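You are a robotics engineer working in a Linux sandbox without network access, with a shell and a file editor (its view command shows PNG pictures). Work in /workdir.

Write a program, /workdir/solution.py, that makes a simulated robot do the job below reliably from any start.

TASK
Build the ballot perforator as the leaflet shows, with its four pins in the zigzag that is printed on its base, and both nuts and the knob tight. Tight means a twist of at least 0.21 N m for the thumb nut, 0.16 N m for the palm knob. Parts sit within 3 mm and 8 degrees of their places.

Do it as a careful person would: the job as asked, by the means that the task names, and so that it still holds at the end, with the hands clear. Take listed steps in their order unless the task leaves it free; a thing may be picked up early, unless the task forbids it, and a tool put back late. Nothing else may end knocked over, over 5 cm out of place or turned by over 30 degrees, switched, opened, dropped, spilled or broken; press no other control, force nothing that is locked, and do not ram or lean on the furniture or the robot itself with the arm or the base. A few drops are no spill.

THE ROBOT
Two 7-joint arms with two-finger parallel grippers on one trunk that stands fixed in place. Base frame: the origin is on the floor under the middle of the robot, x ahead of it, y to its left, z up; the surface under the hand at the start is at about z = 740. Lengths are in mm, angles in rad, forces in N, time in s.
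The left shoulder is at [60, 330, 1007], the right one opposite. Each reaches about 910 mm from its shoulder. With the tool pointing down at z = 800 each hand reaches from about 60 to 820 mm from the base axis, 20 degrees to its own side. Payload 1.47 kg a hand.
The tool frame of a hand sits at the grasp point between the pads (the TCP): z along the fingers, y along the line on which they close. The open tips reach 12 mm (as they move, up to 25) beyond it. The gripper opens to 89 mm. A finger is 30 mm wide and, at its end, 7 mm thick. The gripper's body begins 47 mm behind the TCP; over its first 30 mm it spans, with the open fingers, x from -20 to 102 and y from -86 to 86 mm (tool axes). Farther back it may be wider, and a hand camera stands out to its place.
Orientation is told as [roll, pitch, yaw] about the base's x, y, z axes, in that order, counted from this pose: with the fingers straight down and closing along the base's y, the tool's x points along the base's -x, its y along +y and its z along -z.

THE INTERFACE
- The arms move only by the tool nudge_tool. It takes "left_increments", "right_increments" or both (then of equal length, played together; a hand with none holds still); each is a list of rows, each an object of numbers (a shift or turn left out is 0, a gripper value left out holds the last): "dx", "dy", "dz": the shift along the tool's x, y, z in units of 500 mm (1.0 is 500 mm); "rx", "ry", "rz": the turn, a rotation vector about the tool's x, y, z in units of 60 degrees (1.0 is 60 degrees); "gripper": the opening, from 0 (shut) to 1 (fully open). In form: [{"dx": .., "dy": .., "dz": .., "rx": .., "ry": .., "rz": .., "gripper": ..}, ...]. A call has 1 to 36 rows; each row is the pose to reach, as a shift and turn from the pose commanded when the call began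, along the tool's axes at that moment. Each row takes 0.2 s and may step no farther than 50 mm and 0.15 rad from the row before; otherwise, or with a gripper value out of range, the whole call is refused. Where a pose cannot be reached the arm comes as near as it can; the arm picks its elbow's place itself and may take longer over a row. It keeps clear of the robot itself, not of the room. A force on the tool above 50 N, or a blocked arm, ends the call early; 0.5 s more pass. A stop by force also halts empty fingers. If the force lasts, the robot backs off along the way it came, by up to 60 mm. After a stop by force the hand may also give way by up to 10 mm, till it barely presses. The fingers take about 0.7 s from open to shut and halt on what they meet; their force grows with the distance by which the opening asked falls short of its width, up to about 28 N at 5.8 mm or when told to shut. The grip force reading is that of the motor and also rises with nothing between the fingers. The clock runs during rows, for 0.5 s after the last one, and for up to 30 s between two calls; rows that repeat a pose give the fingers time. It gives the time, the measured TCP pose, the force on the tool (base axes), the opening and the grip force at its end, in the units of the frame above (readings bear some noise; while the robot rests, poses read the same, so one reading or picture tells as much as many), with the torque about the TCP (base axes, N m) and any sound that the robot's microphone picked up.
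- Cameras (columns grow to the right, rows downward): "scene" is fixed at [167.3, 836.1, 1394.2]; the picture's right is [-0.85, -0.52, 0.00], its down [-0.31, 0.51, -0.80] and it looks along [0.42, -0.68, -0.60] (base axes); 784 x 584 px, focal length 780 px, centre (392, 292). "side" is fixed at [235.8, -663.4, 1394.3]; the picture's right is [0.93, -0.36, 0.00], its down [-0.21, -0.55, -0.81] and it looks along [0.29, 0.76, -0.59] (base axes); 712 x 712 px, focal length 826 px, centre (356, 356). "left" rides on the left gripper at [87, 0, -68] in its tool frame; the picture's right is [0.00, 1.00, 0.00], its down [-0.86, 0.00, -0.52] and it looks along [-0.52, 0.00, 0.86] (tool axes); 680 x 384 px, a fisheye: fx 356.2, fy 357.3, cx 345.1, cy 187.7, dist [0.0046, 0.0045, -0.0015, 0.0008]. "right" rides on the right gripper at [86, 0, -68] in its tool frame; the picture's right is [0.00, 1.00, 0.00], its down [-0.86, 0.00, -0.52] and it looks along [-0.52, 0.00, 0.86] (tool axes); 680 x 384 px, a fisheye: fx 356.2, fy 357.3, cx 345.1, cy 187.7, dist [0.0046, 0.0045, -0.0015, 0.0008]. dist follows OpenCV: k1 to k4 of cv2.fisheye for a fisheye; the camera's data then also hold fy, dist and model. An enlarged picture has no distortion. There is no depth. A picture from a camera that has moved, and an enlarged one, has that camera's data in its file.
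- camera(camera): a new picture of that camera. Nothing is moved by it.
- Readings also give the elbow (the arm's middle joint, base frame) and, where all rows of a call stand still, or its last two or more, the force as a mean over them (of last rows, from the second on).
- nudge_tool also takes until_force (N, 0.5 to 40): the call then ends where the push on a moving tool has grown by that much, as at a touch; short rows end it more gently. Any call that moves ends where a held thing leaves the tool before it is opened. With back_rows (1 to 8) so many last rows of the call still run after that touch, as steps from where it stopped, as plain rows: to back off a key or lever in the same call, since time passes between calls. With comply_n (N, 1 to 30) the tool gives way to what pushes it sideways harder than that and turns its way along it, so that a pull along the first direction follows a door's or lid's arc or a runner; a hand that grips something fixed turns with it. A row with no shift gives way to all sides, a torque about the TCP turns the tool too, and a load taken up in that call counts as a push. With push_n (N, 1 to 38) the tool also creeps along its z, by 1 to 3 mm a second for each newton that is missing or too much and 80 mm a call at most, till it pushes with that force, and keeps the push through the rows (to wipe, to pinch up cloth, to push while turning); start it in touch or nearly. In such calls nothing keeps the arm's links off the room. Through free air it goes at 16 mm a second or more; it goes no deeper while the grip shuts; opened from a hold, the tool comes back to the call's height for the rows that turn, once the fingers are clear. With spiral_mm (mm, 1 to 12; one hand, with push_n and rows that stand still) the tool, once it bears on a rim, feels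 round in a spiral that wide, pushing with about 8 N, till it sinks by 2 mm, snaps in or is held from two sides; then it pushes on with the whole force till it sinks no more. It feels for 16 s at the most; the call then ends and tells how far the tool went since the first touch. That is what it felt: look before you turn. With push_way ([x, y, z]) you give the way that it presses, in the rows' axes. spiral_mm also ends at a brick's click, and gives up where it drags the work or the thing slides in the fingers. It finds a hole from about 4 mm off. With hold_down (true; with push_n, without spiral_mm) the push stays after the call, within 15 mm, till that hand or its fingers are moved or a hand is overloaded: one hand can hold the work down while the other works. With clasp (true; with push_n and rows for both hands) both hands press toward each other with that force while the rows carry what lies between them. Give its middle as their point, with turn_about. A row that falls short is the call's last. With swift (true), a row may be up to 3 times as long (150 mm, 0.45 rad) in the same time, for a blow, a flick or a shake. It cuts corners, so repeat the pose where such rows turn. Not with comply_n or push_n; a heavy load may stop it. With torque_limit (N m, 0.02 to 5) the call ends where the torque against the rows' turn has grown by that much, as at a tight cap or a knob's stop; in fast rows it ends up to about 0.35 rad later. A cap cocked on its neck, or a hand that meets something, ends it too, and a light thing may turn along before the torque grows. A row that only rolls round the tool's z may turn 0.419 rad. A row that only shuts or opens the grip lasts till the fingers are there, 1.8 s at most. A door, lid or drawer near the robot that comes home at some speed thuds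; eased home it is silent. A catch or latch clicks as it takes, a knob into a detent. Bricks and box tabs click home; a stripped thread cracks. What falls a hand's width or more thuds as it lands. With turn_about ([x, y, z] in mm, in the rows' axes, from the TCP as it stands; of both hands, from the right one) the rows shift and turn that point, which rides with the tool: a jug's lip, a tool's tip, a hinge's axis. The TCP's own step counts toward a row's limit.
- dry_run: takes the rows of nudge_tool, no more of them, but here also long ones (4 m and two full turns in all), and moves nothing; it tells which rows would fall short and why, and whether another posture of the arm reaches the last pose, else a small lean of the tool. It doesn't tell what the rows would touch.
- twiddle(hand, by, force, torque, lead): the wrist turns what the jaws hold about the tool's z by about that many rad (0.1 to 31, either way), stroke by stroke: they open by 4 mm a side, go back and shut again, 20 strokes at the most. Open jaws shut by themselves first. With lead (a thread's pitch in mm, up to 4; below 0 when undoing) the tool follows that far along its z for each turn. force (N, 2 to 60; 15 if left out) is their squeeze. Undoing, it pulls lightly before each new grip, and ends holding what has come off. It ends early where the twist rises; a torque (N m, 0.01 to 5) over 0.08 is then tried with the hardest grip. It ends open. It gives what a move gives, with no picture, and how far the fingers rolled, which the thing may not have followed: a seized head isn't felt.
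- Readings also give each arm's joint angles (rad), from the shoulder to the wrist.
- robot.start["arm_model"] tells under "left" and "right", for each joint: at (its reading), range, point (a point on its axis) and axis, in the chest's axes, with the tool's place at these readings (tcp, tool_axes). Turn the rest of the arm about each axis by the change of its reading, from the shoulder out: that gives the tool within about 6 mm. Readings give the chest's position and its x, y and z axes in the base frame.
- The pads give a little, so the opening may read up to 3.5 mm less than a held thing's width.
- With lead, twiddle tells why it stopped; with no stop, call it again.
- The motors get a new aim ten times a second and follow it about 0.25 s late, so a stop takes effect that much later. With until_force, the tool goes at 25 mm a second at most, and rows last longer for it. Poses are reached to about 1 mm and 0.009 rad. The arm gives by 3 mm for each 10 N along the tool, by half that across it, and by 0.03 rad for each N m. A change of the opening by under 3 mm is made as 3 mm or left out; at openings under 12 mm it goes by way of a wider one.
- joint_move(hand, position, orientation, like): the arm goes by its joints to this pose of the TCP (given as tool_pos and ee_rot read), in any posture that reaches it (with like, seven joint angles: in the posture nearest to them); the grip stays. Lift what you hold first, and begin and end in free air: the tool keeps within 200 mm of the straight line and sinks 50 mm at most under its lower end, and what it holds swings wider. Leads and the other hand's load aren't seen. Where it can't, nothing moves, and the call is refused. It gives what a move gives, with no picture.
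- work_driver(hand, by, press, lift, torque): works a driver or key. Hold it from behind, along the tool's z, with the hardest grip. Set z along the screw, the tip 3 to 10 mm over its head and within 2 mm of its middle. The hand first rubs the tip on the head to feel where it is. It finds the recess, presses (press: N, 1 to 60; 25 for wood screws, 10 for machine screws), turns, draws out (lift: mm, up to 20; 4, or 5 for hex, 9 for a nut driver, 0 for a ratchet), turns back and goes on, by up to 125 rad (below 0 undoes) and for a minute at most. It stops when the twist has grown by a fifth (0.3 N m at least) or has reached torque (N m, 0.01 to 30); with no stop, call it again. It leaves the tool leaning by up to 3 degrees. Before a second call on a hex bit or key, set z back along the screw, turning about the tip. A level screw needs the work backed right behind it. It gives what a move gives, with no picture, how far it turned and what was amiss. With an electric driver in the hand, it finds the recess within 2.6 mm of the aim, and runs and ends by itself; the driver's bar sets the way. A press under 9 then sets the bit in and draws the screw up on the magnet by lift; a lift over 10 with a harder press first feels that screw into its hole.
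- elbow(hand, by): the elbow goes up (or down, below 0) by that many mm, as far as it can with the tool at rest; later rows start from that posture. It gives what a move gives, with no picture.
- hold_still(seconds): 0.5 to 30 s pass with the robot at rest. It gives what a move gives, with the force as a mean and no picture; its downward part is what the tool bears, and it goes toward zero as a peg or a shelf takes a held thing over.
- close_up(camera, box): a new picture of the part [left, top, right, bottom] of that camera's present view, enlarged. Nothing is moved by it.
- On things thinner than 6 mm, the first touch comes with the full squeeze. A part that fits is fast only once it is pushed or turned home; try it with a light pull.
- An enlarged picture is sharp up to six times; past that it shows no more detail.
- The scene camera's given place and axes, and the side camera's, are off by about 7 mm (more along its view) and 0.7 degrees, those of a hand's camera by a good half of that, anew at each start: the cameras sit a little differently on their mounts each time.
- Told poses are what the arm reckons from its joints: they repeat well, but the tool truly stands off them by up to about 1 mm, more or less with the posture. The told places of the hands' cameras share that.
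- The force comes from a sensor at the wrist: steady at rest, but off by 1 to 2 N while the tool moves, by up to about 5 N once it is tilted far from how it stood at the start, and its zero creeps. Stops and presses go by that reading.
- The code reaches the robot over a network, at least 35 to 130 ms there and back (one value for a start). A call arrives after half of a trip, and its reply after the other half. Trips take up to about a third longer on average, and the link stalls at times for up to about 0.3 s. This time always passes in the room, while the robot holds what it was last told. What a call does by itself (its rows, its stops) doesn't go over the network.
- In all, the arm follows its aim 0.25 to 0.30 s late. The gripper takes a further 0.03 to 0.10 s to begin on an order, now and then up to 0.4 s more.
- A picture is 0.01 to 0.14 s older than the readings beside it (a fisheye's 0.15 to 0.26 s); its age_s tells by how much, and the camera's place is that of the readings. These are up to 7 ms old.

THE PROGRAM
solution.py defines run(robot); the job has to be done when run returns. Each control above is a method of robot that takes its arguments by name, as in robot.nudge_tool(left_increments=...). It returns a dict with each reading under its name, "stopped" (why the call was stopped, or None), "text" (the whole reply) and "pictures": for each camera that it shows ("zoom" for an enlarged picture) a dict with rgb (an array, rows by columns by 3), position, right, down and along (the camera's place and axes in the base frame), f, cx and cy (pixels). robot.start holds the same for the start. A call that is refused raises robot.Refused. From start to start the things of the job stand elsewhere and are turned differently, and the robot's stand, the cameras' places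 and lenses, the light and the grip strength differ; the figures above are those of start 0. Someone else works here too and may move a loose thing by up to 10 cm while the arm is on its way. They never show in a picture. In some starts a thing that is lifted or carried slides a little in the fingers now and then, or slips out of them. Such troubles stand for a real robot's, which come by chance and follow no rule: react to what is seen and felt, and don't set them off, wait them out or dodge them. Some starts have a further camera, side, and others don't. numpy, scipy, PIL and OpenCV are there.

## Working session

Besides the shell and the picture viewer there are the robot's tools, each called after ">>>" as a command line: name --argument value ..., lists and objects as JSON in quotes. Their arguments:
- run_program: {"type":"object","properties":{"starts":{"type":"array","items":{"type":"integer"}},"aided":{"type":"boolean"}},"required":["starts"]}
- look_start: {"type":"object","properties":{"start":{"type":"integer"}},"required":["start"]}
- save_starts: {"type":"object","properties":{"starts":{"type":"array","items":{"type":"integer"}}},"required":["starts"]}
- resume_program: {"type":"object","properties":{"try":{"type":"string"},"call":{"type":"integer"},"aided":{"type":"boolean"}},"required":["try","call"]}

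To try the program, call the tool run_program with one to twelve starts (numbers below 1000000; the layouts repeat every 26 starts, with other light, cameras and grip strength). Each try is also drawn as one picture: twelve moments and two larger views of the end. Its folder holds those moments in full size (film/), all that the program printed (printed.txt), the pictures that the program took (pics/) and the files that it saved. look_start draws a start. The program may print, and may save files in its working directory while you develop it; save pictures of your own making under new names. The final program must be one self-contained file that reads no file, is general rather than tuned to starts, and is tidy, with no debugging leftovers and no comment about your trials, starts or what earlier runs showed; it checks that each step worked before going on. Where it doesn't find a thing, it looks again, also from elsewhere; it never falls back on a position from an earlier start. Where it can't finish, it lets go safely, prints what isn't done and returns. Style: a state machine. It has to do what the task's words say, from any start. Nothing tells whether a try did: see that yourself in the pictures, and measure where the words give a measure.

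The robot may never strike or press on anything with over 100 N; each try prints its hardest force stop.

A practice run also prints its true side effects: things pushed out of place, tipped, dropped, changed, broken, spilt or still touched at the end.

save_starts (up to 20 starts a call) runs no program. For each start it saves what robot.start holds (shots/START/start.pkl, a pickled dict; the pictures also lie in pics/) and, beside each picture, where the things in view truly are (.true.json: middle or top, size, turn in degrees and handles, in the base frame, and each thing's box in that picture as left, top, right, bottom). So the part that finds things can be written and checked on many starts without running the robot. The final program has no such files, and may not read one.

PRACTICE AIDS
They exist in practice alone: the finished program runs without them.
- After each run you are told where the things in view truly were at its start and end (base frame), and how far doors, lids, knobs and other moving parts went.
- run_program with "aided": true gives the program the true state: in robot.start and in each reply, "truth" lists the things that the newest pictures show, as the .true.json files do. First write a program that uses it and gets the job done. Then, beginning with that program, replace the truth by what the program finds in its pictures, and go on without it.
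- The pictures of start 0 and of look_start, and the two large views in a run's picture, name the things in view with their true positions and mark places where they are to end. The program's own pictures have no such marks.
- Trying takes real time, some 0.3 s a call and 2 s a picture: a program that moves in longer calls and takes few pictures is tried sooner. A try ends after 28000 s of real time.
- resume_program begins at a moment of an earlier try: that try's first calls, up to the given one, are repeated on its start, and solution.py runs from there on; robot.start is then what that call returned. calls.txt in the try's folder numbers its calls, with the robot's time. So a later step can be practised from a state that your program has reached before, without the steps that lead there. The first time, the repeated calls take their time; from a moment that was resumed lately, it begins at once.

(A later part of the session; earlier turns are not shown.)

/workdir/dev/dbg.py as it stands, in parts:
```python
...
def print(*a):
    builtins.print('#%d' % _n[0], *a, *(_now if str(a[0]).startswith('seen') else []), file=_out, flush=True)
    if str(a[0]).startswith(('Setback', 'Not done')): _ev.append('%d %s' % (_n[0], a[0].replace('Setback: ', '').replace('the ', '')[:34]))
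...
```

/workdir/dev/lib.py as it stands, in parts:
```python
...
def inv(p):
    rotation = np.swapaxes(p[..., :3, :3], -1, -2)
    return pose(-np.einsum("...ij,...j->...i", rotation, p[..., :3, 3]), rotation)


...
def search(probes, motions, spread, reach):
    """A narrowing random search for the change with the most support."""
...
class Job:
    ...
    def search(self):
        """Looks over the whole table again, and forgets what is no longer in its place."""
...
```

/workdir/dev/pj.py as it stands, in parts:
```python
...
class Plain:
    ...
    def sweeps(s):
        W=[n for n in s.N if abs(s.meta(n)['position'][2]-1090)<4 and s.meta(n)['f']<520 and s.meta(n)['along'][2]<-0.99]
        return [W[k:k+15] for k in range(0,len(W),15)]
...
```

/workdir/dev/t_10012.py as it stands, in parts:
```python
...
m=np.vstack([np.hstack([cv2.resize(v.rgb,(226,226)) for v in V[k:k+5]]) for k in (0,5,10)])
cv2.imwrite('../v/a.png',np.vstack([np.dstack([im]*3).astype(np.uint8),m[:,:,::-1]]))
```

>>> run_program --starts '[12014,13004,14019,15008,16023,17014,18037,19026]'

```text
start 12014: the program ran to its end; ended at 1487 s after 806 calls; force stops 0; side effects: none; picture: runs/033_start12014/film.png
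truly, at the start (base frame, mm): perforator base middle [645.0, 140.0, 792.0], turned -90.0 degrees; die plate middle [536.0, 399.0, 750.0], turned -106.0 degrees; guide plate middle [674.0, 403.0, 757.0], turned -90.0 degrees; pin plate middle [509.0, -62.0, 756.0], turned -105.0 degrees; press plate middle [612.0, -80.0, 762.0], turned -87.0 degrees; marking pin middle [440.0, 167.0, 745.0], turned 27.0 degrees; marking pin middle [545.0, 221.0, 745.0], turned 118.0 degrees; marking pin middle [725.0, 287.0, 745.0], turned 166.0 degrees; marking pin middle [791.0, 301.0, 745.0], turned 88.0 degrees; buffer sleeve middle [609.0, 266.0, 750.0], turned -50.0 degrees; buffer sleeve middle [818.0, 455.0, 750.0], turned -18.0 degrees; thumb nut middle [658.0, -241.0, 747.0], turned -172.0 degrees; thumb nut middle [749.0, -305.0, 747.0], turned -117.0 degrees; palm knob middle [687.0, -153.0, 756.0], turned 67.0 degrees; plate rest middle [567.0, -82.0, 746.0], turned -87.0 degrees
truly, at the end (base frame, mm): perforator base middle [645.0, 140.0, 792.0], turned -90.0 degrees; die plate middle [645.0, 140.0, 764.0], turned -90.0 degrees; guide plate middle [645.0, 140.0, 773.0], turned -90.0 degrees; pin plate middle [645.0, 140.0, 802.0], turned -90.0 degrees; press plate middle [644.0, 140.0, 828.0], turned -90.0 degrees; marking pin middle [631.0, 151.0, 795.0], turned 91.0 degrees; marking pin middle [658.0, 129.0, 795.0], turned 102.0 degrees; marking pin middle [631.0, 107.0, 795.0], turned 135.0 degrees; marking pin middle [658.0, 173.0, 795.0], turned 105.0 degrees; buffer sleeve middle [645.0, 201.0, 788.0], turned -64.0 degrees; buffer sleeve middle [644.0, 78.0, 788.0], turned -64.0 degrees; thumb nut middle [645.0, 78.0, 835.0], turned 157.0 degrees;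 thumb nut middle [645.0, 202.0, 834.0], turned -29.0 degrees; palm knob middle [645.0, 140.0, 844.0], turned -53.0 degrees
Setback: the grip has missed the die plate.
Fitted: die plate.
Fitted: guide plate.
Fitted: buffer sleeve.
Fitted: buffer sleeve.
Fitted: pin plate.
Fitted: marking pin.
Fitted: marking pin.
Fitted: marking pin.
Fitted: marking pin.
Fitted: press plate.
Fitted: thumb nut.
Fitted: thumb nut.
Fitted: palm knob.
The perforator is built, with both nuts and the knob tight.

start 13004: the program ran to its end; ended at 1239 s after 660 calls; force stops 0; side effects: none; picture: runs/033_start13004/film.png
truly, at the start (base frame, mm): perforator base middle [436.0, 173.0, 792.0], turned 178.0 degrees; die plate middle [593.0, 524.0, 754.0], turned -120.0 degrees; guide plate middle [811.0, 547.0, 745.0], turned 150.0 degrees; pin plate middle [494.0, -104.0, 744.0], turned 92.0 degrees; press plate middle [670.0, 61.0, 760.0], turned -45.0 degrees; marking pin middle [665.0, 380.0, 745.0], turned 139.0 degrees; marking pin middle [400.0, 342.0, 745.0], turned 143.0 degrees; marking pin middle [562.0, 341.0, 745.0], turned 179.0 degrees; marking pin middle [602.0, 345.0, 745.0], turned -171.0 degrees; buffer sleeve middle [743.0, 362.0, 750.0], turned -114.0 degrees; buffer sleeve middle [725.0, 427.0, 750.0], turned 98.0 degrees; thumb nut middle [777.0, 19.0, 747.0], turned -161.0 degrees; thumb nut middle [743.0, -166.0, 747.0], turned -94.0 degrees; palm knob middle [802.0, -45.0, 756.0], turned -97.0 degrees; plate rest middle [597.0, 491.0, 746.0], turned -92.0 degrees; plate rest middle [625.0, 3.0, 746.0], turned -62.0 degrees
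truly, at the end (base frame, mm): perforator base middle [436.0, 173.0, 792.0], turned 178.0 degrees; die plate middle [436.0, 174.0, 764.0], turned 179.0 degrees; guide plate middle [436.0, 173.0, 773.0], turned -2.0 degrees; pin plate middle [436.0, 173.0, 802.0], turned 178.0 degrees; press plate middle [437.0, 174.0, 828.0], turned -2.0 degrees; marking pin middle [403.0, 188.0, 795.0], turned -35.0 degrees; marking pin middle [447.0, 188.0, 795.0], turned -10.0 degrees; marking pin middle [468.0, 159.0, 795.0], turned -177.0 degrees; marking pin middle [424.0, 160.0, 795.0], turned -178.0 degrees; buffer sleeve middle [374.0, 175.0, 788.0], turned -101.0 degrees; buffer sleeve middle [497.0, 172.0, 788.0], turned 67.0 degrees; thumb nut middle [498.0, 171.0, 834.0], turned 151.0 degrees; thumb nut middle [374.0, 175.0, 835.0], turned -90.0 degrees; palm knob middle [437.0, 173.0, 844.0], turned 97.0 degrees
Fitted: die plate.
Fitted: guide plate.
Fitted: buffer sleeve.
Fitted: buffer sleeve.
Fitted: pin plate.
Fitted: marking pin.
Fitted: marking pin.
Fitted: marking pin.
Fitted: marking pin.
Fitted: press plate.
Fitted: thumb nut.
Fitted: thumb nut.
Fitted: palm knob.
The perforator is built, with both nuts and the knob tight.

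start 14019: the program ran to its end; ended at 1643 s after 872 calls; force stops 0; side effects: none; picture: runs/033_start14019/film.png
truly, at the start (base frame, mm): perforator base middle [549.0, 261.0, 792.0], turned 170.0 degrees; die plate middle [524.0, 476.0, 756.0], turned -94.0 degrees; guide plate middle [631.0, 473.0, 757.0], turned 97.0 degrees; pin plate middle [470.0, 6.0, 752.0], turned 45.0 degrees; press plate middle [704.0, -134.0, 758.0], turned 134.0 degrees; marking pin middle [797.0, 38.0, 745.0], turned 83.0 degrees; marking pin middle [400.0, 238.0, 745.0], turned 100.0 degrees; marking pin middle [718.0, -13.0, 745.0], turned -37.0 degrees; marking pin middle [602.0, -179.0, 745.0], turned 169.0 degrees; buffer sleeve middle [337.0, 327.0, 750.0], turned -82.0 degrees; buffer sleeve middle [782.0, 235.0, 750.0], turned 113.0 degrees; thumb nut middle [440.0, 160.0, 747.0], turned 66.0 degrees; thumb nut middle [796.0, -12.0, 747.0], turned 19.0 degrees; palm knob middle [667.0, 103.0, 756.0], turned -96.0 degrees; plate rest middle [569.0, 473.0, 746.0], turned -94.0 degrees; plate rest middle [583.0, -40.0, 746.0], turned -88.0 degrees
truly, at the end (base frame, mm): perforator base middle [548.0, 261.0, 792.0], turned 170.0 degrees; die plate middle [549.0, 261.0, 764.0], turned 170.0 degrees; guide plate middle [548.0, 261.0, 773.0], turned -10.0 degrees; pin plate middle [548.0, 260.0, 802.0], turned 170.0 degrees; press plate middle [548.0, 261.0, 828.0], turned 170.0 degrees; marking pin middle [561.0, 273.0, 795.0], turned -2.0 degrees; marking pin middle [518.0, 280.0, 795.0], turned -47.0 degrees; marking pin middle [579.0, 241.0, 795.0], turned -175.0 degrees; marking pin middle [535.0, 249.0, 795.0], turned -169.0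 degrees; buffer sleeve middle [488.0, 271.0, 788.0], turned -151.0 degrees; buffer sleeve middle [609.0, 250.0, 788.0], turned 104.0 degrees; thumb nut middle [609.0, 250.0, 835.0], turned -59.0 degrees; thumb nut middle [487.0, 271.0, 834.0], turned -48.0 degrees; palm knob middle [548.0, 261.0, 844.0], turned 44.0 degrees; plate rest middle [569.0, 473.0, 746.0], turned -94.0 degrees
Setback: the die plate has slipped.
Fitted: die plate.
Fitted: guide plate.
Fitted: buffer sleeve.
Fitted: buffer sleeve.
Setback: the pin plate has slipped.
Fitted: pin plate.
Fitted: marking pin.
Fitted: marking pin.
Fitted: marking pin.
Fitted: marking pin.
Fitted: press plate.
Fitted: thumb nut.
Setback: the thumb nut is not where it was.
Fitted: thumb nut.
Fitted: palm knob.
The perforator is built, with both nuts and the knob tight.

start 15008: the program ran to its end; ended at 1794 s after 965 calls; force stops 0; side effects: none; picture: runs/033_start15008/film.png
truly, at the start (base frame, mm): perforator base middle [419.0, 132.0, 792.0], turned -15.0 degrees; die plate middle [476.0, 472.0, 751.0], turned -45.0 degrees; guide plate middle [668.0, 327.0, 754.0], turned -121.0 degrees; pin plate middle [422.0, -151.0, 744.0], turned -31.0 degrees; press plate middle [617.0, -87.0, 759.0], turned 100.0 degrees; marking pin middle [622.0, 83.0, 745.0], turned 172.0 degrees; marking pin middle [682.0, -227.0, 745.0], turned 116.0 degrees; marking pin middle [794.0, 470.0, 745.0], turned -123.0 degrees; marking pin middle [666.0, 140.0, 745.0], turned 7.0 degrees; buffer sleeve middle [569.0, 123.0, 750.0], turned 179.0 degrees; buffer sleeve middle [459.0, 241.0, 750.0], turned -3.0 degrees; thumb nut middle [830.0, -224.0, 747.0], turned -94.0 degrees; thumb nut middle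 [582.0, 212.0, 747.0], turned -58.0 degrees; palm knob middle [706.0, -42.0, 756.0], turned 23.0 degrees; plate rest middle [560.0, -92.0, 746.0], turned -117.0 degrees; plate rest middle [595.0, 375.0, 746.0], turned -90.0 degrees
truly, at the end (base frame, mm): perforator base middle [419.0, 131.0, 792.0], turned -15.0 degrees; die plate middle [419.0, 131.0, 764.0], turned 165.0 degrees; guide plate middle [419.0, 131.0, 773.0], turned -14.0 degrees; pin plate middle [420.0, 132.0, 802.0], turned 165.0 degrees; press plate middle [419.0, 131.0, 828.0], turned 165.0 degrees; marking pin middle [448.0, 110.0, 795.0], turned 155.0 degrees; marking pin middle [391.0, 154.0, 795.0], turned -162.0 degrees; marking pin middle [434.0, 142.0, 795.0], turned -30.0 degrees; marking pin middle [405.0, 121.0, 795.0], turned 162.0 degrees; buffer sleeve middle [479.0, 115.0, 788.0], turned 149.0 degrees; buffer sleeve middle [360.0, 148.0, 788.0], turned -2.0 degrees; thumb nut middle [359.0, 147.0, 834.0], turned -55.0 degrees; thumb nut middle [479.0, 115.0, 835.0], turned -131.0 degrees; palm knob middle [419.0, 131.0, 844.0], turned -171.0 degrees
Setback: the die plate has slipped.
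Setback: no die plate is to be seen.
Setback: no die plate is to be seen.
Setback: the right hand has no free way up.
Fitted: die plate.
Fitted: guide plate.
Fitted: buffer sleeve.
Fitted: buffer sleeve.
Setback: the pin plate has slipped.
Fitted: pin plate.
Fitted: marking pin.
Fitted: marking pin.
Fitted: marking pin.
Fitted: marking pin.
Fitted: press plate.
Fitted: thumb nut.
Setback: the thumb nut has slipped.
Fitted: thumb nut.
Fitted: palm knob.
The perforator is built, with both nuts and the knob tight.

start 16023: the program ran to its end; ended at 1401 s after 739 calls; force stops 0; side effects: none; picture: runs/033_start16023/film.png
truly, at the start (base frame, mm): perforator base middle [616.0, 168.0, 792.0], turned -93.0 degrees; die plate middle [402.0, 346.0, 744.0], turned -60.0 degrees; guide plate middle [702.0, 408.0, 757.0], turned -79.0 degrees; pin plate middle [790.0, -138.0, 744.0], turned 2.0 degrees; press plate middle [597.0, -150.0, 762.0], turned 37.0 degrees; marking pin middle [437.0, 108.0, 745.0], turned 28.0 degrees; marking pin middle [781.0, 212.0, 745.0], turned 174.0 degrees; marking pin middle [611.0, 41.0, 745.0], turned -88.0 degrees; marking pin middle [518.0, 50.0, 745.0], turned -164.0 degrees; buffer sleeve middle [515.0, 146.0, 750.0], turned -45.0 degrees; buffer sleeve middle [770.0, 298.0, 750.0], turned -1.0 degrees; thumb nut middle [395.0, 174.0, 747.0], turned -124.0 degrees; thumb nut middle [653.0, -211.0, 747.0], turned 19.0 degrees; palm knob middle [700.0, -290.0, 756.0], turned 63.0 degrees; plate rest middle [605.0, -89.0, 746.0], turned -92.0 degrees; pin block middle [730.0, 140.0, 755.0], turned -90.0 degrees
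truly, at the end (base frame, mm): perforator base middle [616.0, 168.0, 792.0], turned -93.0 degrees; die plate middle [616.0, 168.0, 764.0], turned -93.0 degrees; guide plate middle [616.0, 168.0, 773.0], turned -93.0 degrees; pin plate middle [616.0, 169.0, 802.0], turned 88.0 degrees; press plate middle [615.0, 169.0, 828.0], turned 87.0 degrees; marking pin middle [602.0, 180.0, 795.0], turned 69.0 degrees; marking pin middle [631.0, 201.0, 795.0], turned 127.0 degrees; marking pin middle [630.0, 157.0, 795.0], turned -42.0 degrees; marking pin middle [600.0, 136.0, 795.0], turned 64.0 degrees; buffer sleeve middle [613.0, 106.0, 788.0], turned -48.0 degrees; buffer sleeve middle [618.0, 231.0, 788.0], turned -4.0 degrees; thumb nut middle [613.0, 107.0, 835.0], turned 111.0 degrees; thumb nut middle [618.0, 230.0, 834.0], turned -16.0 degrees; palm knob middle [615.0, 169.0, 844.0], turned -45.0 degrees
Fitted: die plate.
Fitted: guide plate.
Fitted: buffer sleeve.
Fitted: buffer sleeve.
Fitted: pin plate.
Fitted: marking pin.
Fitted: marking pin.
Fitted: marking pin.
Fitted: marking pin.
Fitted: press plate.
Fitted: thumb nut.
Fitted: thumb nut.
Fitted: palm knob.
The perforator is built, with both nuts and the knob tight.

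start 17014: the program ran to its end; ended at 1960 s after 997 calls; force stops 0; side effects: none; picture: runs/033_start17014/film.png
truly, at the start (base frame, mm): perforator base middle [645.0, 190.0, 792.0], turned -90.0 degrees; die plate middle [597.0, 428.0, 747.0], turned 31.0 degrees; guide plate middle [827.0, 478.0, 745.0], turned 112.0 degrees; pin plate middle [541.0, 26.0, 752.0], turned 2.0 degrees; press plate middle [511.0, 187.0, 750.0], turned -135.0 degrees; marking pin middle [803.0, 332.0, 745.0], turned 116.0 degrees; marking pin middle [726.0, 274.0, 745.0], turned -117.0 degrees; marking pin middle [675.0, 53.0, 745.0], turned -54.0 degrees; marking pin middle [725.0, 114.0, 745.0], turned -150.0 degrees; buffer sleeve middle [750.0, 331.0, 750.0], turned -107.0 degrees; buffer sleeve middle [726.0, 225.0, 750.0], turned -48.0 degrees; thumb nut middle [769.0, -41.0, 747.0], turned -29.0 degrees; thumb nut middle [644.0, -204.0, 747.0], turned -119.0 degrees; palm knob middle [777.0, -181.0, 756.0], turned 76.0 degrees; plate rest middle [603.0, 462.0, 746.0], turned -58.0 degrees; plate rest middle [616.0, -60.0, 746.0], turned -94.0 degrees
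truly, at the end (base frame, mm): perforator base middle [645.0, 190.0, 792.0], turned -90.0 degrees; die plate middle [645.0, 189.0, 764.0], turned 90.0 degrees; guide plate middle [645.0, 190.0, 773.0], turned 90.0 degrees; pin plate middle [645.0, 190.0, 802.0], turned -90.0 degrees; press plate middle [645.0, 190.0, 828.0], turned -90.0 degrees; marking pin middle [631.0, 201.0, 795.0], turned 93.0 degrees; marking pin middle [631.0, 157.0, 795.0], turned 88.0 degrees; marking pin middle [659.0, 223.0, 795.0], turned 38.0 degrees; marking pin middle [659.0, 179.0, 795.0], turned 69.0 degrees; buffer sleeve middle [646.0, 251.0, 788.0], turned -56.0 degrees; buffer sleeve middle [645.0, 128.0, 788.0], turned -47.0 degrees; thumb nut middle [645.0, 252.0, 834.0], turned -68.0 degrees; thumb nut middle [645.0, 128.0, 835.0], turned -26.0 degrees; palm knob middle [645.0, 190.0, 844.0], turned -29.0 degrees
Fitted: die plate.
Fitted: guide plate.
Setback: the buffer sleeve is not where it was.
Fitted: buffer sleeve.
Fitted: buffer sleeve.
Fitted: pin plate.
Fitted: marking pin.
Fitted: marking pin.
Fitted: marking pin.
Fitted: marking pin.
Fitted: press plate.
Fitted: thumb nut.
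Fitted: thumb nut.
Fitted: palm knob.
The perforator is built, with both nuts and the knob tight.

start 18037: the program ran to its end; ended at 1527 s after 814 calls; force stops 0; side effects: none; picture: runs/033_start18037/film.png
truly, at the start (base frame, mm): perforator base middle [620.0, 141.0, 792.0], turned -96.0 degrees; die plate middle [459.0, 147.0, 744.0], turned -129.0 degrees; guide plate middle [423.0, 335.0, 745.0], turned -93.0 degrees; pin plate middle [510.0, -161.0, 755.0], turned 73.0 degrees; press plate middle [631.0, -87.0, 762.0], turned -91.0 degrees; marking pin middle [728.0, 312.0, 745.0], turned -28.0 degrees; marking pin middle [701.0, -149.0, 745.0], turned 101.0 degrees; marking pin middle [335.0, 78.0, 745.0], turned 39.0 degrees; marking pin middle [526.0, 268.0, 745.0], turned 18.0 degrees; buffer sleeve middle [615.0, 514.0, 750.0], turned -146.0 degrees; buffer sleeve middle [577.0, 272.0, 750.0], turned 136.0 degrees; thumb nut middle [721.0, -76.0, 747.0], turned -170.0 degrees; thumb nut middle [812.0, -271.0, 747.0], turned 9.0 degrees; palm knob middle [621.0, -242.0, 756.0], turned -141.0 degrees; plate rest middle [586.0, -86.0, 746.0], turned -91.0 degrees; plate rest middle [595.0, 375.0, 746.0], turned -90.0 degrees
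truly, at the end (base frame, mm): perforator base middle [620.0, 141.0, 792.0], turned -96.0 degrees; die plate middle [620.0, 142.0, 764.0], turned -96.0 degrees; guide plate middle [619.0, 141.0, 773.0], turned -96.0 degrees; pin plate middle [620.0, 141.0, 802.0], turned 85.0 degrees; press plate middle [620.0, 142.0, 828.0], turned -96.0 degrees; marking pin middle [633.0, 129.0, 795.0], turned 43.0 degrees; marking pin middle [602.0, 109.0, 795.0], turned 61.0 degrees; marking pin middle [607.0, 154.0, 795.0], turned 85.0 degrees; marking pin middle [637.0, 173.0, 795.0], turned 25.0 degrees; buffer sleeve middle [626.0, 203.0, 788.0], turned 163.0 degrees; buffer sleeve middle [613.0, 79.0, 788.0], turned 115.0 degrees; thumb nut middle [613.0, 80.0, 835.0], turned -8.0 degrees; thumb nut middle [626.0, 203.0, 834.0], turned 31.0 degrees; palm knob middle [620.0, 142.0, 844.0], turned 108.0 degrees
Setback: the grip has missed the die plate.
Fitted: die plate.
Fitted: guide plate.
Fitted: buffer sleeve.
Fitted: buffer sleeve.
Fitted: pin plate.
Fitted: marking pin.
Fitted: marking pin.
Fitted: marking pin.
Fitted: marking pin.
Fitted: press plate.
Fitted: thumb nut.
Fitted: thumb nut.
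Fitted: palm knob.
The perforator is built, with both nuts and the knob tight.

start 19026: the program ran to its end; ended at 1349 s after 714 calls; force stops 0; side effects: none; picture: runs/033_start19026/film.png
truly, at the start (base frame, mm): perforator base middle [503.0, 155.0, 792.0], turned 170.0 degrees; die plate middle [526.0, 407.0, 756.0], turned -96.0 degrees; guide plate middle [635.0, 445.0, 754.0], turned 57.0 degrees; pin plate middle [446.0, 26.0, 752.0], turned -162.0 degrees; press plate middle [507.0, -150.0, 758.0], turned 128.0 degrees; marking pin middle [636.0, 204.0, 745.0], turned 21.0 degrees; marking pin middle [772.0, 424.0, 745.0], turned -3.0 degrees; marking pin middle [828.0, -185.0, 745.0], turned -83.0 degrees; marking pin middle [587.0, 273.0, 745.0], turned -78.0 degrees; buffer sleeve middle [464.0, 259.0, 750.0], turned 89.0 degrees; buffer sleeve middle [729.0, 354.0, 750.0], turned -66.0 degrees; thumb nut middle [639.0, 114.0, 747.0], turned 168.0 degrees; thumb nut middle [727.0, -216.0, 747.0], turned 39.0 degrees; palm knob middle [748.0, -3.0, 756.0], turned 55.0 degrees; plate rest middle [540.0, -42.0, 746.0], turned -107.0 degrees; plate rest middle [576.0, 380.0, 746.0], turned -99.0 degrees
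truly, at the end (base frame, mm): perforator base middle [503.0, 155.0, 792.0], turned 170.0 degrees; die plate middle [504.0, 156.0, 764.0], turned 170.0 degrees; guide plate middle [504.0, 155.0, 773.0], turned -10.0 degrees; pin plate middle [503.0, 155.0, 802.0], turned 170.0 degrees; press plate middle [503.0, 155.0, 828.0], turned 169.0 degrees; marking pin middle [491.0, 143.0, 795.0], turned 156.0 degrees; marking pin middle [517.0, 167.0, 795.0], turned -33.0 degrees; marking pin middle [533.0, 136.0, 795.0], turned 129.0 degrees; marking pin middle [473.0, 175.0, 795.0], turned -1.0 degrees; buffer sleeve middle [442.0, 166.0, 788.0], turned 109.0 degrees; buffer sleeve middle [564.0, 145.0, 788.0], turned -77.0 degrees; thumb nut middle [564.0, 144.0, 835.0], turned 2.0 degrees; thumb nut middle [442.0, 166.0, 834.0], turned 70.0 degrees; palm knob middle [503.0, 155.0, 844.0], turned -166.0 degrees
Fitted: die plate.
Fitted: guide plate.
Fitted: buffer sleeve.
Fitted: buffer sleeve.
Fitted: pin plate.
Fitted: marking pin.
Fitted: marking pin.
Fitted: marking pin.
Fitted: marking pin.
Fitted: press plate.
Fitted: thumb nut.
Fitted: thumb nut.
Fitted: palm knob.
The perforator is built, with both nuts and the knob tight.
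```

```bash
cd /workdir; sed -n 50,130p runs/033_start15008/calls.txt | awk '{printf "%s:%s:%s ", $1,$2,substr($4,1,5)}'; cd dev; python - <<'EOF'
from pj import *
r=Plain('033_start15008'); S=r.sweeps(); print([(w[0],len(w)) for w in S])
N=[n for n in r.N if S[0][-1]+20<n<S[1][0]]+[n for n in r.N if S[1][-1]<n<S[2][0]][:6]+[n for n in r.N if S[4][-1]<n][:6]
print(N)
T=[]
for n in N[:20]:
    im=cv2.resize(cv2.imread(r.files[n][:-4]+'png'),(260,260)); cv2.putText(im,str(n),(4,18),0,0.6,(0,255,255),2); T.append(im)
T+=[T[0]*0]*(-len(T)%5)
cv2.imwrite('../v/a.png',np.vstack([np.hstack(T[k:k+5]) for k in range(0,len(T),5)]))
EOF
```

```text
50:87.1:close 51:91.0:joint 52:91.6:close 53:93.5:joint 54:94.1:close 55:110.5:nudge 56:112.3:joint 57:113.5:nudge 58:114.1:close 59:115.8:nudge 60:118.0:nudge 61:119.6:nudge 62:121.1:nudge 63:122.3:nudge 64:122.9:close 65:125.0:nudge 66:128.1:joint 67:129.1:nudge 68:129.6:close 69:130.6:nudge 70:132.6:joint 71:134.0:nudge 72:135.6:hold_ 73:136.6:nudge 74:137.7:nudge 75:140.3:joint 76:141.7:nudge 77:142.2:close 78:144.6:nudge 79:145.2:close 80:147.6:nudge 81:148.2:close 82:150.8:nudge 83:151.4:close 84:153.8:nudge 85:154.4:close 86:156.8:joint 87:159.3:joint 88:159.9:close 89:161.8:nudge 90:162.3:close 91:165.3:joint 92:167.3:joint 93:167.9:close 94:169.7:nudge 95:170.2:close 96:172.6:joint 97:174.9:joint 98:177.1:joint 99:177.7:close 100:180.0:joint 101:182.3:joint 102:182.9:close 103:184.7:nudge 104:185.3:close 105:187.7:nudge 106:188.3:close 107:189.9:joint 108:190.5:close 109:192.1:nudge 110:192.7:close 111:199.2:joint 112:200.9:joint 113:201.5:close 114:203.3:nudge 115:203.9:close 116:205.5:nudge 117:206.1:close 118:208.7:nudge 119:209.3:close 120:211.1:nudge 121:211.6:close 122:214.5:joint 123:216.6:joint 124:217.2:close 125:219.8:nudge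 126:220.4:close 127:223.1:joint 128:226.3:joint 129:226.9:close 130:228.5:nudge [(4, 15), (97, 15), (139, 15), (208, 15), (391, 15), (761, 15)]
[67, 69, 74, 81, 86, 430, 434, 438, 446, 452, 456]
```

View /workdir/v/a.png

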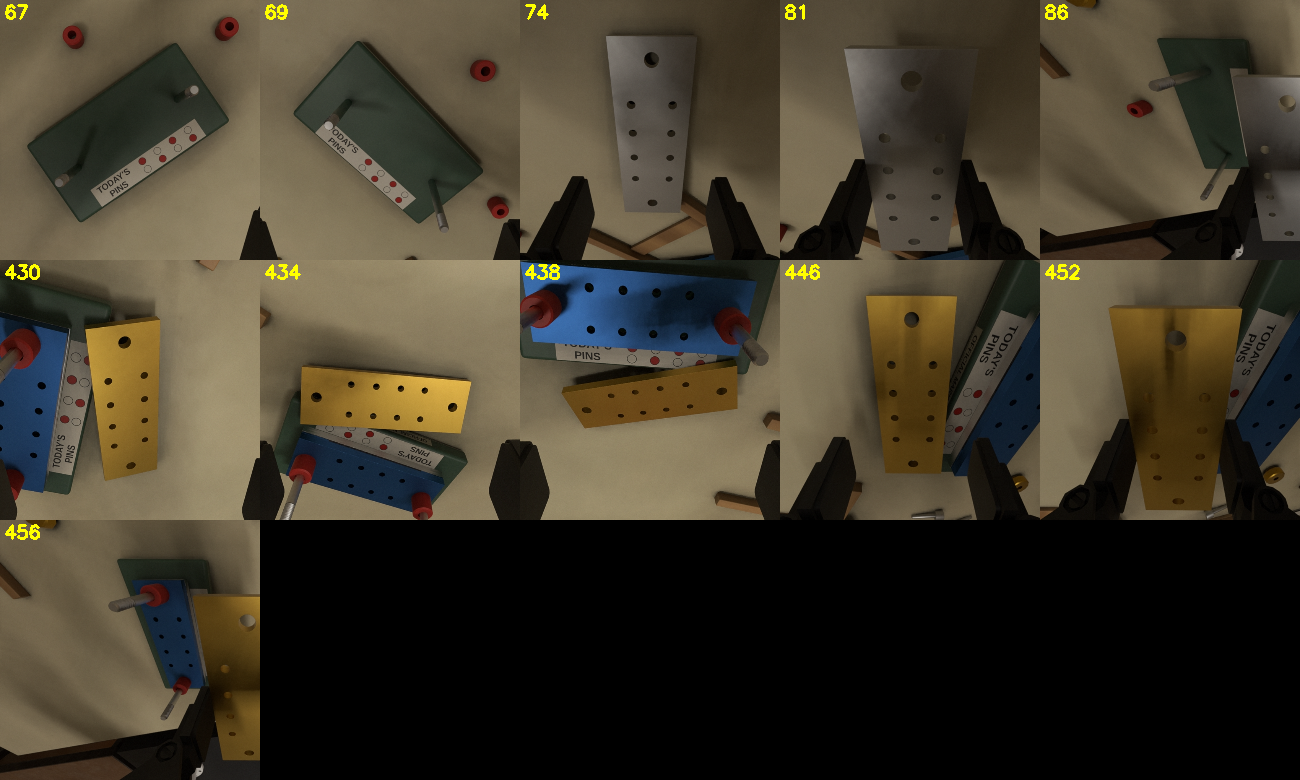

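```bash
cd /workdir/dev; python - <<'EOF'
from pj import *
r=Plain('033_start15008'); S=r.sweeps()
N=S[1][5:8]+[S[1][-1]]+[n for n in r.N if S[2][-1]<n<S[3][0]]+[n for n in r.N if S[3][-1]<n][:8]
print(N)
T=[]
for n in N[:20]:
    im=cv2.resize(cv2.imread(r.files[n][:-4]+'png'),(260,260)); cv2.putText(im,str(n),(4,18),0,0.6,(0,255,255),2); T.append(im)
T+=[T[0]*0]*(-len(T)%5)
cv2.imwrite('../v/a.png',np.vstack([np.hstack(T[k:k+5]) for k in range(0,len(T),5)]))
EOF
```

```text
[110, 112, 116, 135, 181, 185, 190, 196, 199, 202, 247, 249, 251, 256, 262, 264, 268, 271]
```

View /workdir/v/a.png

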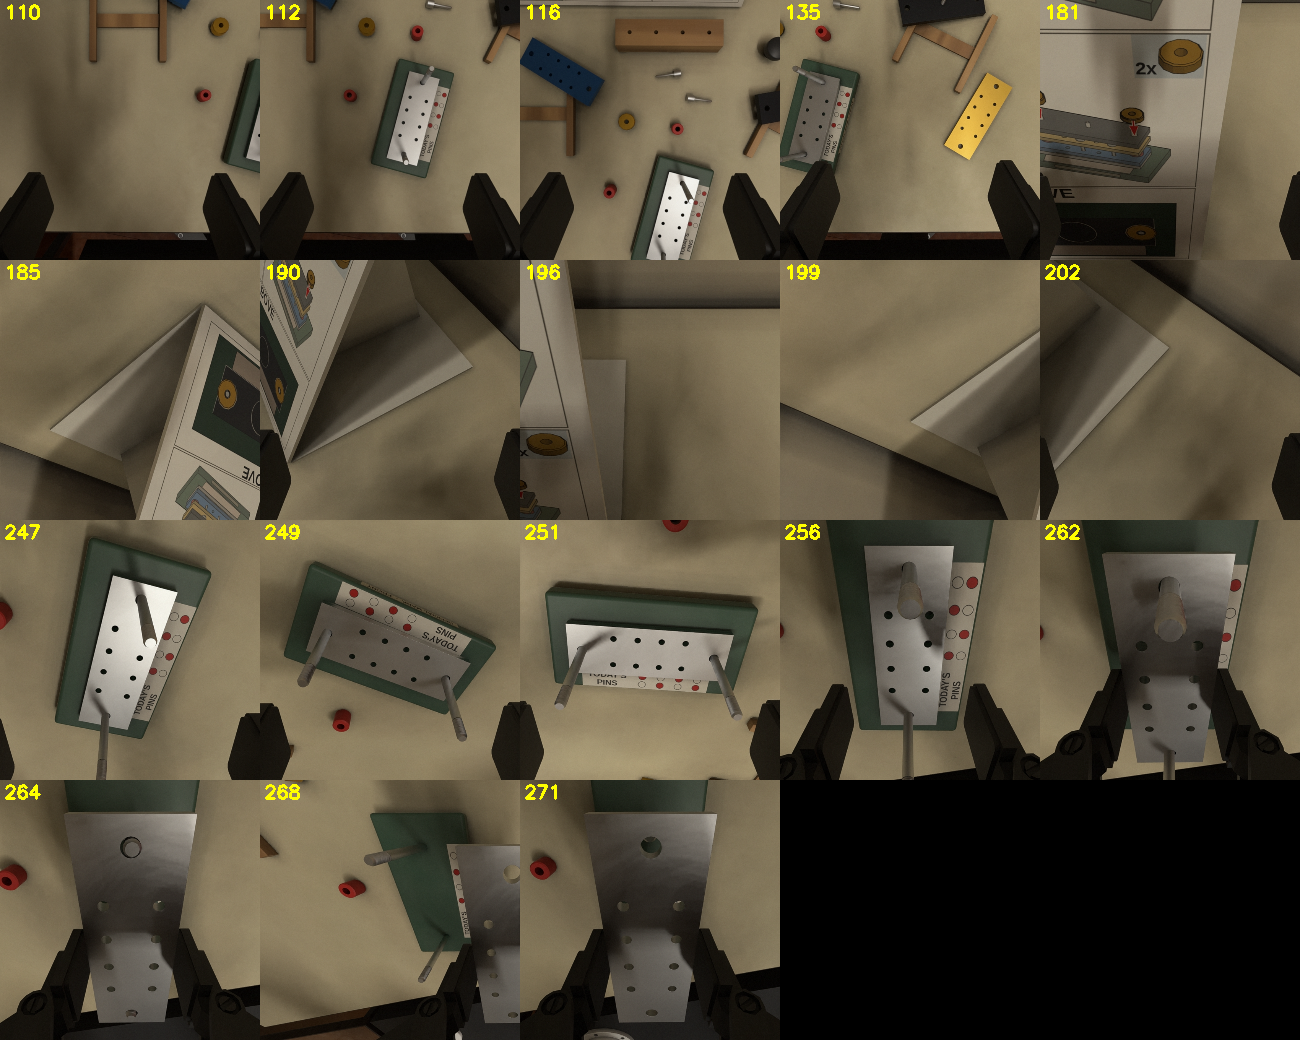

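```bash
cd /workdir/dev; python - <<'EOF'
import glob,re,pickle,numpy as np
for d in sorted(glob.glob('/workdir/runs/0[23]*/log.txt')):
    try: D=pickle.load(open(d[:-7]+'dbg.pkl','rb')); b=[p for n,p in D['things'] if n=='base'][0]
    except Exception: continue
    st=None;p=None
    for l in open(d):
        w=l.split()
        if len(w)==2: st=w[1]
        m=re.search(r' p (\S+) (\S+) (\S+) F',l)
        if m: p=np.array([float(x) for x in m.groups()])
        if 'has slipped' in l: print(d.split('/')[3].replace('_start',':'),w[0],st,' '.join(w[3:-2]),(np.linalg.inv(b)@np.r_[p,1])[:3].round().astype(int).tolist(),end=' | ')
EOF
cat ../src/50_ground.py; sed -n 1,75p ../src/60_plan.py
```

```text
022:0 #259 align pin plate [15, -112, 178] | 022:2 #214 align marking pin [-2, -192, 174] | 026:14 #151 align buffer sleeve [288, 628, 323] | 027:18 #95 pick guide plate [-613, 341, 321] | 027:18 #311 align marking pin [79, 107, 180] | 027:23 #220 align marking pin [226, 90, 184] | 028:18 #133 align buffer sleeve [-615, 335, 321] | 028:18 #195 align buffer sleeve [-616, 336, 322] | 028:28 #80 pick die plate [667, -374, 322] | 028:28 #422 align marking pin [50, -149, 182] | 028:29 #418 pick press plate [688, -346, 321] | 028:29 #758 set_down palm knob [267, -113, 78] | 028:29 #824 align palm knob [689, -347, 322] | 028:37 #276 align pin plate [65, -10, 182] | 028:51 #88 align guide plate [255, 728, 321] | 028:51 #157 insert guide plate [256, 727, 320] | 030:2011 #424 pick thumb nut [154, 344, 62] | 030:9009 #182 pick pin plate [-643, -380, 320] | 030:9009 #378 set_down marking pin [-642, -379, 319] | 030:9009 #561 align thumb nut [-63, -189, 181] | 030:9009 #737 align thumb nut [-644, -379, 320] | 030:9019 #269 set_down marking pin [678, -441, 322] | 032:11019 #249 align marking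 pin [25, -148, 181] | 032:11019 #642 pick thumb nut [138, 111, 63] | # ---------------------------------------------------------------------------------------------- room to move

@functools.cache
def gripper_points(opening):
    """Points on the fingers and on the rest of the hand."""
    solids = gripper(opening).solids
    return (np.concatenate([solid.skin(7.0) for solid in solids[:4]]),
            np.concatenate([solid.skin(13.0) for solid in solids[4:]]))


class Ground:
    """How high things reach over each spot of the table, widened by any margin."""

    # Margin round the fingers, margin round and under the rest of the hand, and the cost of not having them.
    TIERS = ((1, 3, 2, np.inf), (3, 5, 4, 3.0), (5, 9, 7, 0.8), (9, 15, 12, 0.3))
    ARM_RADIUS = 55

    def __init__(self, things):
        self.things, self.origin = things, AREA[0] - 150
        heights = np.full((np.ptp(AREA, axis=0) / CELL + 300 / CELL).astype(int), TABLE, np.float32)
        for thing in things:
            corners = (carry(thing.pose, thing.kind.hull)[:, :2] - self.origin) / CELL
            (i, j), (k, m) = np.clip([corners.min(0) - 1, corners.max(0) + 3], 0, heights.shape).astype(int)
            places = (self.origin + CELL * grid(range(i, k), range(j, m))).reshape(k - i, m - j, 2)
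            heights[i:k, j:m] = np.maximum(heights[i:k, j:m], top_heights(thing, places, 1.0) - 1.0)
        self.maps = {1: heights}

    def widened(self, margin):
        if margin not in self.maps:
            shape = cv2.MORPH_RECT if margin > 30 else cv2.MORPH_ELLIPSE
            self.maps[margin] = cv2.dilate(self.maps[1], cv2.getStructuringElement(shape, (margin, margin)))
        return self.maps[margin]

    def gap(self, points, margin):
        """The least height of a set of points (or of each in a stack) over what lies within a margin of them."""
        heights = self.widened(margin)
        i, j = (np.clip((points[..., k] - self.origin[k]) / CELL + 0.5, 0, heights.shape[k] - 1).astype(int) for k in (0, 1))
        return np.min(points[..., 2] - heights[i, j], -1)

    def crowding(self, tools, opening):
        """A cost for each tool pose that grows as the hand nears things, and is infinite where it meets them."""
        fingers, body = gripper_points(round(opening))
        costs = np.where(self.gap(carry(tools, fingers), 1) > 0.3, 0.0, np.inf)
        free = np.flatnonzero(costs == 0)
        for some in np.array_split(free, len(free) // 200 + 1):
            tips, rest = carry(tools[some], fingers), carry(tools[some], body)
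            for near, far, under, cost in self.TIERS:
                costs[some] += np.where((self.gap(tips, near) < 0.3) | (self.gap(rest, far) < under), cost, 0)
        return costs

    def arm_room(self, arm, postures):
        """By how much forearm and wrist stay clear of things, of the arm's own column and of the other arm's."""
        tools, elbows, wrists, housings = arm.forward(postures)
        points = np.concatenate([np.linspace(elbows, housings, 6, axis=1), np.linspace(elbows, wrists, 6, axis=1),
                                 np.linspace(wrists, carry(tools, -240 * Z), 3, axis=1)], 1)
        column = norm(np.maximum(points[:, -3:] - arm.shoulder, (-np.inf, -np.inf, 0))).min(1)
        neighbour = norm(points[..., :2] - arm.shoulder[:2] * (1, -1)).min(1)
        return np.min([self.gap(points, self.ARM_RADIUS) - self.ARM_RADIUS, column - 160, neighbour - 205], 0)

    def clears_hand(self, tools, opening, load, margin):
        """Whether the hand and what it carries keep a margin from everything at each of these poses."""
        points = np.concatenate([*gripper_points(round(opening)), load])
        return self.gap(carry(tools, points), margin) > margin

    def room(self, places):
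        """How far places on the table are from the nearest thing, or from the strip along its edge."""
        distances = ndimage.distance_transform_edt(self.maps[1] <= TABLE) * CELL
        edge = np.minimum(places[:, :2] - AREA[0], AREA[1] - places[:, :2]).min(1) - 60
        return np.minimum(distances[tuple(((places[:, :2] - self.origin) / CELL).astype(int).T)], edge)

    def free_spots(self, radius, count):
        """Places on the table, well apart, that have room round them and that both arms reach."""
        places = grid(np.arange(350, 660, 20), np.arange(-300, 600, 20))
        merit = np.minimum(self.room(places), radius + 70) - 0.1 * norm(places - (470, 60))
        for _ in range(count):
            best = places[merit.argmax()]
            merit[norm(places - best) < 120] = -np.inf
            yield np.array([*best, TABLE])


# ---------------------------------------------------------------------------------------------- planning

STANDOFF = 55.0  # how far before a grip the hand takes its last look
RELEASE = 9.0  # by how much the fingers open to let go


@dataclass
class Reach:
    """A hand's pose for taking or leaving a thing."""
    hand: Hand
    tool: np.ndarray
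    joints: np.ndarray
    cost: float
    index: int  # of the candidate that it was chosen from
    opening: float = 0.0


@dataclass
class Goal:
    """Poses at which a load may be let go, what each costs, and from how far above it is brought there."""
    poses: np.ndarray
    costs: np.ndarray
    rise: float
    fitting: bool = False  # on the base, not on the table


def grip_frames(thing):
    """Frames at a thing's waist, y along a line on which the fingers can close and z downward, and their costs."""
    kind, axes = thing.kind, thing.pose[:3, :3]
    waist = carry(thing.pose, kind.waist * Z)
    if kind.round:
        level = np.cross(axes[:, 2], Z if abs(axes[2, 2]) < 0.99 else X)
        closing = turn(axes[:, 2], rad(np.arange(0, 360, 15 if abs(axes[2, 2]) > 0.7 else 7.5))) @ unit(level)
        closing = closing[np.abs(closing[:, 2]) < 0.4]
        down = unit(closing * closing[:, 2:] - Z)
        return pose(waist, np.stack([np.cross(closing, down), closing, down], -1)), 4 * np.abs(closing[:, 2])
    along, roll, half = grid((0, -10, 10, -22, 22, -36, 36), rad([0, -7, 7, -14, 14]), (0, np.pi)).T
    frames = pose(waist + along[:, None] * axes[:, 0], axes @ turn(X, roll) @ turn(Z, half) @ DOWN)
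    return frames, (along / 16) ** 2 + 14 * np.abs(roll)


def grips(thing):
    """Tool poses that grip a thing, a cost for how weakly each one holds it, and how far each one leans."""
    kind, (frames, frame_costs) = thing.kind, grip_frames(thing)
    toppled = kind.round and not kind.tilt and abs(thing.pose[2, 2]) < 0.7
    depths = kind.width * np.array([0.43, 0.33, 0.23]) if toppled else kind.depths
    pitch, side, depth = grid(rad(np.arange(-40, 65, 8)), (0, -6, 6, -11.5, 11.5), depths).T
    bite = (depth - (15.5 + side * np.sign(pitch)) * np.abs(np.sin(pitch))) / np.cos(pitch)
    offsets = pose(rotation=turn(Y, pitch)) @ pose(np.c_[-side, 0 * side, bite - tip_reach(kind.width)])
    costs = 1.2 * np.abs(pitch) + 0.04 * np.abs(side) + 0.35 * np.maximum(depths[0] - np.minimum(bite, depth), 0)
    askew = kind.width / 2 * np.abs(frames[:, :3, 1] @ thing.pose[:3, 2])  # how much higher one of the fingers ends
    firm = bite - askew[:, None] > (2.0 if kind is PIN else 1.2 if kind.round else 3.3 - kind.waist)
    return (frames[:, None] @ offsets)[firm], (frame_costs[:, None] + costs)[firm], np.broadcast_to(pitch, firm.shape)[firm]


def reaches(hand, ground, tools, costs, also=()):
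    """The cheaper candidates that an arm can take up, the cheapest first; `also` lists poses passed on the way."""
    order = np.flatnonzero(np.isfinite(costs) & (norm(carry(tools, -240 * Z) - hand.arm.shoulder) < 770))
    order, found = order[np.argsort(costs[order])], []
    for chosen in np.array_split(order, len(order) // 60 + 1):
        postures, strain = hand.arm.postures(tools[chosen], hand.joints, 0.02)
        room = ground.arm_room(hand.arm, postures)
        total = costs[chosen] + 0.6 * strain + 0.04 * np.maximum(50 - room, 0)
        fine = np.isfinite(strain) & (room > 0)
        chosen, postures, total = chosen[fine], postures[fine], total[fine]
        for passed in also:
            total += 0.4 / len(also) * hand.arm.postures(passed[chosen], postures, 1.0)[1]
        found += [Reach(hand, tools[k], q, cost, k) for k, q, cost in zip(chosen, postures, total) if cost < np.inf]
        if len(found) > 30:
            break
    return sorted(found, key=lambda reach: reach.cost)


def ways_to_take(hands, ground, thing):
    """Ways to grip a thing where it lies, the cheapest first."""
```

```bash
cd /workdir && diff -r src src_032 && cmp solution.py final_033.py; sed -n 75,201p src/60_plan.py; grep -n "def lying" -A12 src/35_parts.py src/30_shapes.py | cut -d- -f3-
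```

```text
    """Ways to grip a thing where it lies, the cheapest first."""
    tools, costs, leans = grips(thing)
    wide, narrow = thing.kind.width + 12, thing.kind.width + 6
    options = np.array([ground.crowding(tools, wide), ground.crowding(tools, narrow) + 0.7])
    costs = costs + options.min(0)
    free = np.isfinite(costs)
    costs[free] += 0.3 * ground.crowding(backed(tools[free], STANDOFF), wide)
    costs[free] += 0.3 * ground.crowding(tools[free], thing.kind.width)
    passed = [backed(tools, STANDOFF), raised(tools, 35)]
    ways = [way for hand in hands for lean in np.unique(leans)
            for way in reaches(hand, ground, tools, np.where(leans == lean, costs, np.inf), passed)]
    for way in ways:
        way.opening = (wide, narrow)[options[:, way.index].argmin()]
    return sorted(ways, key=lambda way: way.cost)


def spins(kind):
    """The turns about its own z that leave a thing the same."""
    return spin(Z, rad(np.arange(0, 360, 15 if kind.round else 180)))


def squared(load):
    """The pose of a load once the pads have turned it flat against themselves and brought it to their middle."""
    kind, axes = load.kind, load.pose[:3, :3]
    across = unit(Y - axes[1, 2] * axes[:, 2]) if kind.round else np.sign(axes[1, 1]) * axes[:, 1]
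    waist = carry(load.pose, kind.waist * Z)
    return pose(waist * (1, 0, 1), swing(across, Y)) @ pose(-waist) @ load.pose


def hold_cost(hand, load):
    """What it costs to fit a part that is held so: screws need the tool's axis, a pin's tip has to be in view."""
    axis = load.pose[:3, 2]
    if load.kind in TIGHT:
        return 0.0 if angle_between(axis, -Z) < rad(7) and abs(carry(load.pose, load.kind.waist * Z)[0]) < 5 else np.inf
    if load.kind is PIN:
        sight = angle_between(axis, place(hand.camera.mount) - place(load.pose))
        return np.inf if sight < rad(15) else 1.5 * (axis[0] < -0.2 or sight < rad(22))
    return 0.0


def way_to_leave(hand, ground, load, goal):
    """The cheapest way to bring a load to a goal, or None."""
    tools, costs = goal.poses @ inv(load.pose), goal.costs + (hold_cost(hand, load) if goal.fitting else 0.0)
    costs[(tools[:, 2, 2] > 0.02) | (np.abs(tools[:, 2, 1]) > 0.45)] = np.inf
    costs[costs < np.inf] += ground.crowding(tools[costs < np.inf], load.kind.width + RELEASE)
    ways = reaches(hand, ground, tools, costs, [raised(tools, goal.rise)])
    winding = 0.4 * (goal.fitting and load.kind in TIGHT)  # a wrist that is wound back gives a long first stroke
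    return min(ways, key=lambda way: way.cost + winding * hand.arm.clockwise * way.joints[6], default=None)


def table_goal(ground, kind, attitude, cost):
    """Free places on the table for a part in some attitude; where the fingers stand out under it, a little higher."""
    attitudes = attitude @ spins(kind) if kind.round and abs(attitude[2, 2]) < 0.99 else [attitude]
    poses = np.concatenate([pose(spot) @ spin(Z, rad(np.arange(0, 360, 20))) @ kind.lying(each)
                            for spot in ground.free_spots(kind.size / 2, 2) for each in attitudes])
    drops, costs = (0, 3, 6, 10), cost + np.repeat([0.0, 1.5], len(poses) // 2)
    return Goal(np.concatenate([raised(poses, drop) for drop in drops]),
                np.concatenate([costs + 0.7 * drop for drop in drops]), STANDOFF)


def best_take(takes, ground, thing, goals):
    """Of ways to take a thing, the one that is cheapest together with a way to one of the goals, and that cost."""
    best, least = None, np.inf
    for goal in goals:
        known = {}
        for take in takes:
            if take.cost + goal.costs.min() + 0.3 > least or sum(way is not None for way in known.values()) > 40:
                break
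            load = Thing(thing.kind, inv(take.tool) @ thing.pose)
            key = (take.hand, *np.rint(place(load.pose) / 3), *np.rint(20 * load.pose[:3, 2]))
            if key not in known:
                known[key] = way_to_leave(take.hand, ground, load, goal)
            if known[key] and take.cost + known[key].cost < least:
                best, least = take, take.cost + known[key].cost
    return best, least


def touching(points, rotations):
    """Tool poses that have the tips of the shut fingers over points, with their lowest edge at that height."""
    low = np.abs(rotations[:, 2, :2]) @ (15.5, 6.5)
    return backed(pose(points + low[:, None] * Z, rotations), tip_reach(0))


def shoves(hand, ground, thing):
    """Strokes that bring a thing nearer or into the open: where the fingers start, how they move, and what that costs."""
    skin = carry(thing.pose, thing.kind.skin)
    core = thing.middle + (skin - thing.middle) * (0.8, 0.8, 1) + 3 * Z
    for way in turn(Z, heading(thing.pose[:3, 1]) + rad(np.arange(0, 360, 30))) @ X:
        for length, behind, aside in grid((20, 40, 60, 85), (10, 15, 21, 29, 40), (0, -10, 10)):
            line = thing.middle + aside * np.cross(Z, way)
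            met = skin[np.abs((skin - line) @ np.cross(Z, way)) < 15]
            start, landing = line + (np.min((met - line) @ way) - behind) * way, thing.middle + length * way
            stroke = (behind - 6 + length) * way
            start[2] += 1.5 - ground.gap(np.linspace(start, start + stroke, 20), 15)
            remote = max(norm((landing - hand.arm.shoulder)[:2]) - 680, 0) / 15 + max(40 - ground.room(landing[None])[0], 0) / 6
            blocked = ground.gap(core + np.linspace(0.3, 1, 4)[:, None, None] * length * way, 1).min() < 0
            if start[2] < met[:, 2].max() - 2:
                yield start, stroke, remote + 10 * blocked + 0.01 * length + 0.04 * behind + 0.15 * abs(aside)


def way_to_shove(hands, ground, thing):
    """Where to set the shut fingers down beside a thing, and their stroke; None where there is no room."""
    best, crowded = None, Ground([*ground.things, thing])
    lean, roll = grid(rad([0, 14, 23, 32, 42]), rad(np.arange(0, 360, 45))).T
    plans = [(hand, *shove) for hand in hands for shove in shoves(hand, ground, thing)]
    for hand, start, stroke, cost in sorted(plans, key=lambda plan: plan[3]):
        if best and cost > best[0].cost:
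            break
        outward = unit((start - hand.arm.shoulder) * (1, 1, 0))
        tools = touching(start, turn(np.cross(outward, Z), lean) @ turn(Z, heading(stroke) + roll) @ DOWN)
        ends = pose(stroke) @ tools
        costs = cost + lean + 1.5 * np.abs(np.cos(roll)) + crowded.crowding(tools, 0)
        for passed in (pose(stroke / 2) @ tools, ends):
            costs[costs < np.inf] += ground.crowding(passed[costs < np.inf], 0) / 4
        for way in reaches(hand, ground, tools, costs, [backed(tools, STANDOFF), ends])[:1]:
            best = best if best and best[0].cost < way.cost else (way, stroke)
    return best


def way_to_press(hands, ground, points):
    """A pose that has the tips of the shut fingers just over one of some points, the first ones rather, or None."""
    which, bearing, lean = grid(range(len(points)), rad(np.arange(0, 360, 15)), rad([0, 20, 40])).T
    tools = touching(points[which.astype(int)] + 6 * Z, turn(Z, bearing) @ DOWN @ turn(X, lean))
    costs = ground.crowding(tools, 0) + 0.5 * which + 2 * lean
    return min((way for hand in hands for way in reaches(hand, ground, tools, costs)), key=lambda way: way.cost, default=None)


src/35_parts.py:23:    def lying(self, where):
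        """A pose turned like a given one, with the middle over the origin and the lowest point at its height."""
        rotation = where[:3, :3]
        return pose([*-(rotation @ self.middle)[:2], -np.min(self.hull @ rotation[2])], rotation)

    def entry(self, where, start, way, grow):
        start, way = carry(inv(where), start), way @ where[:3, :3]
        return np.min([solid.entry(start, way, grow) for solid in self.solids], 0)


TABLE = 740.0
POST_X, POST_TOP, BASE_TOP = 62.0, 105.0, 20.0
PIN_HOLES = grid((-33, -11, 11, 33), (-14, 14))
```

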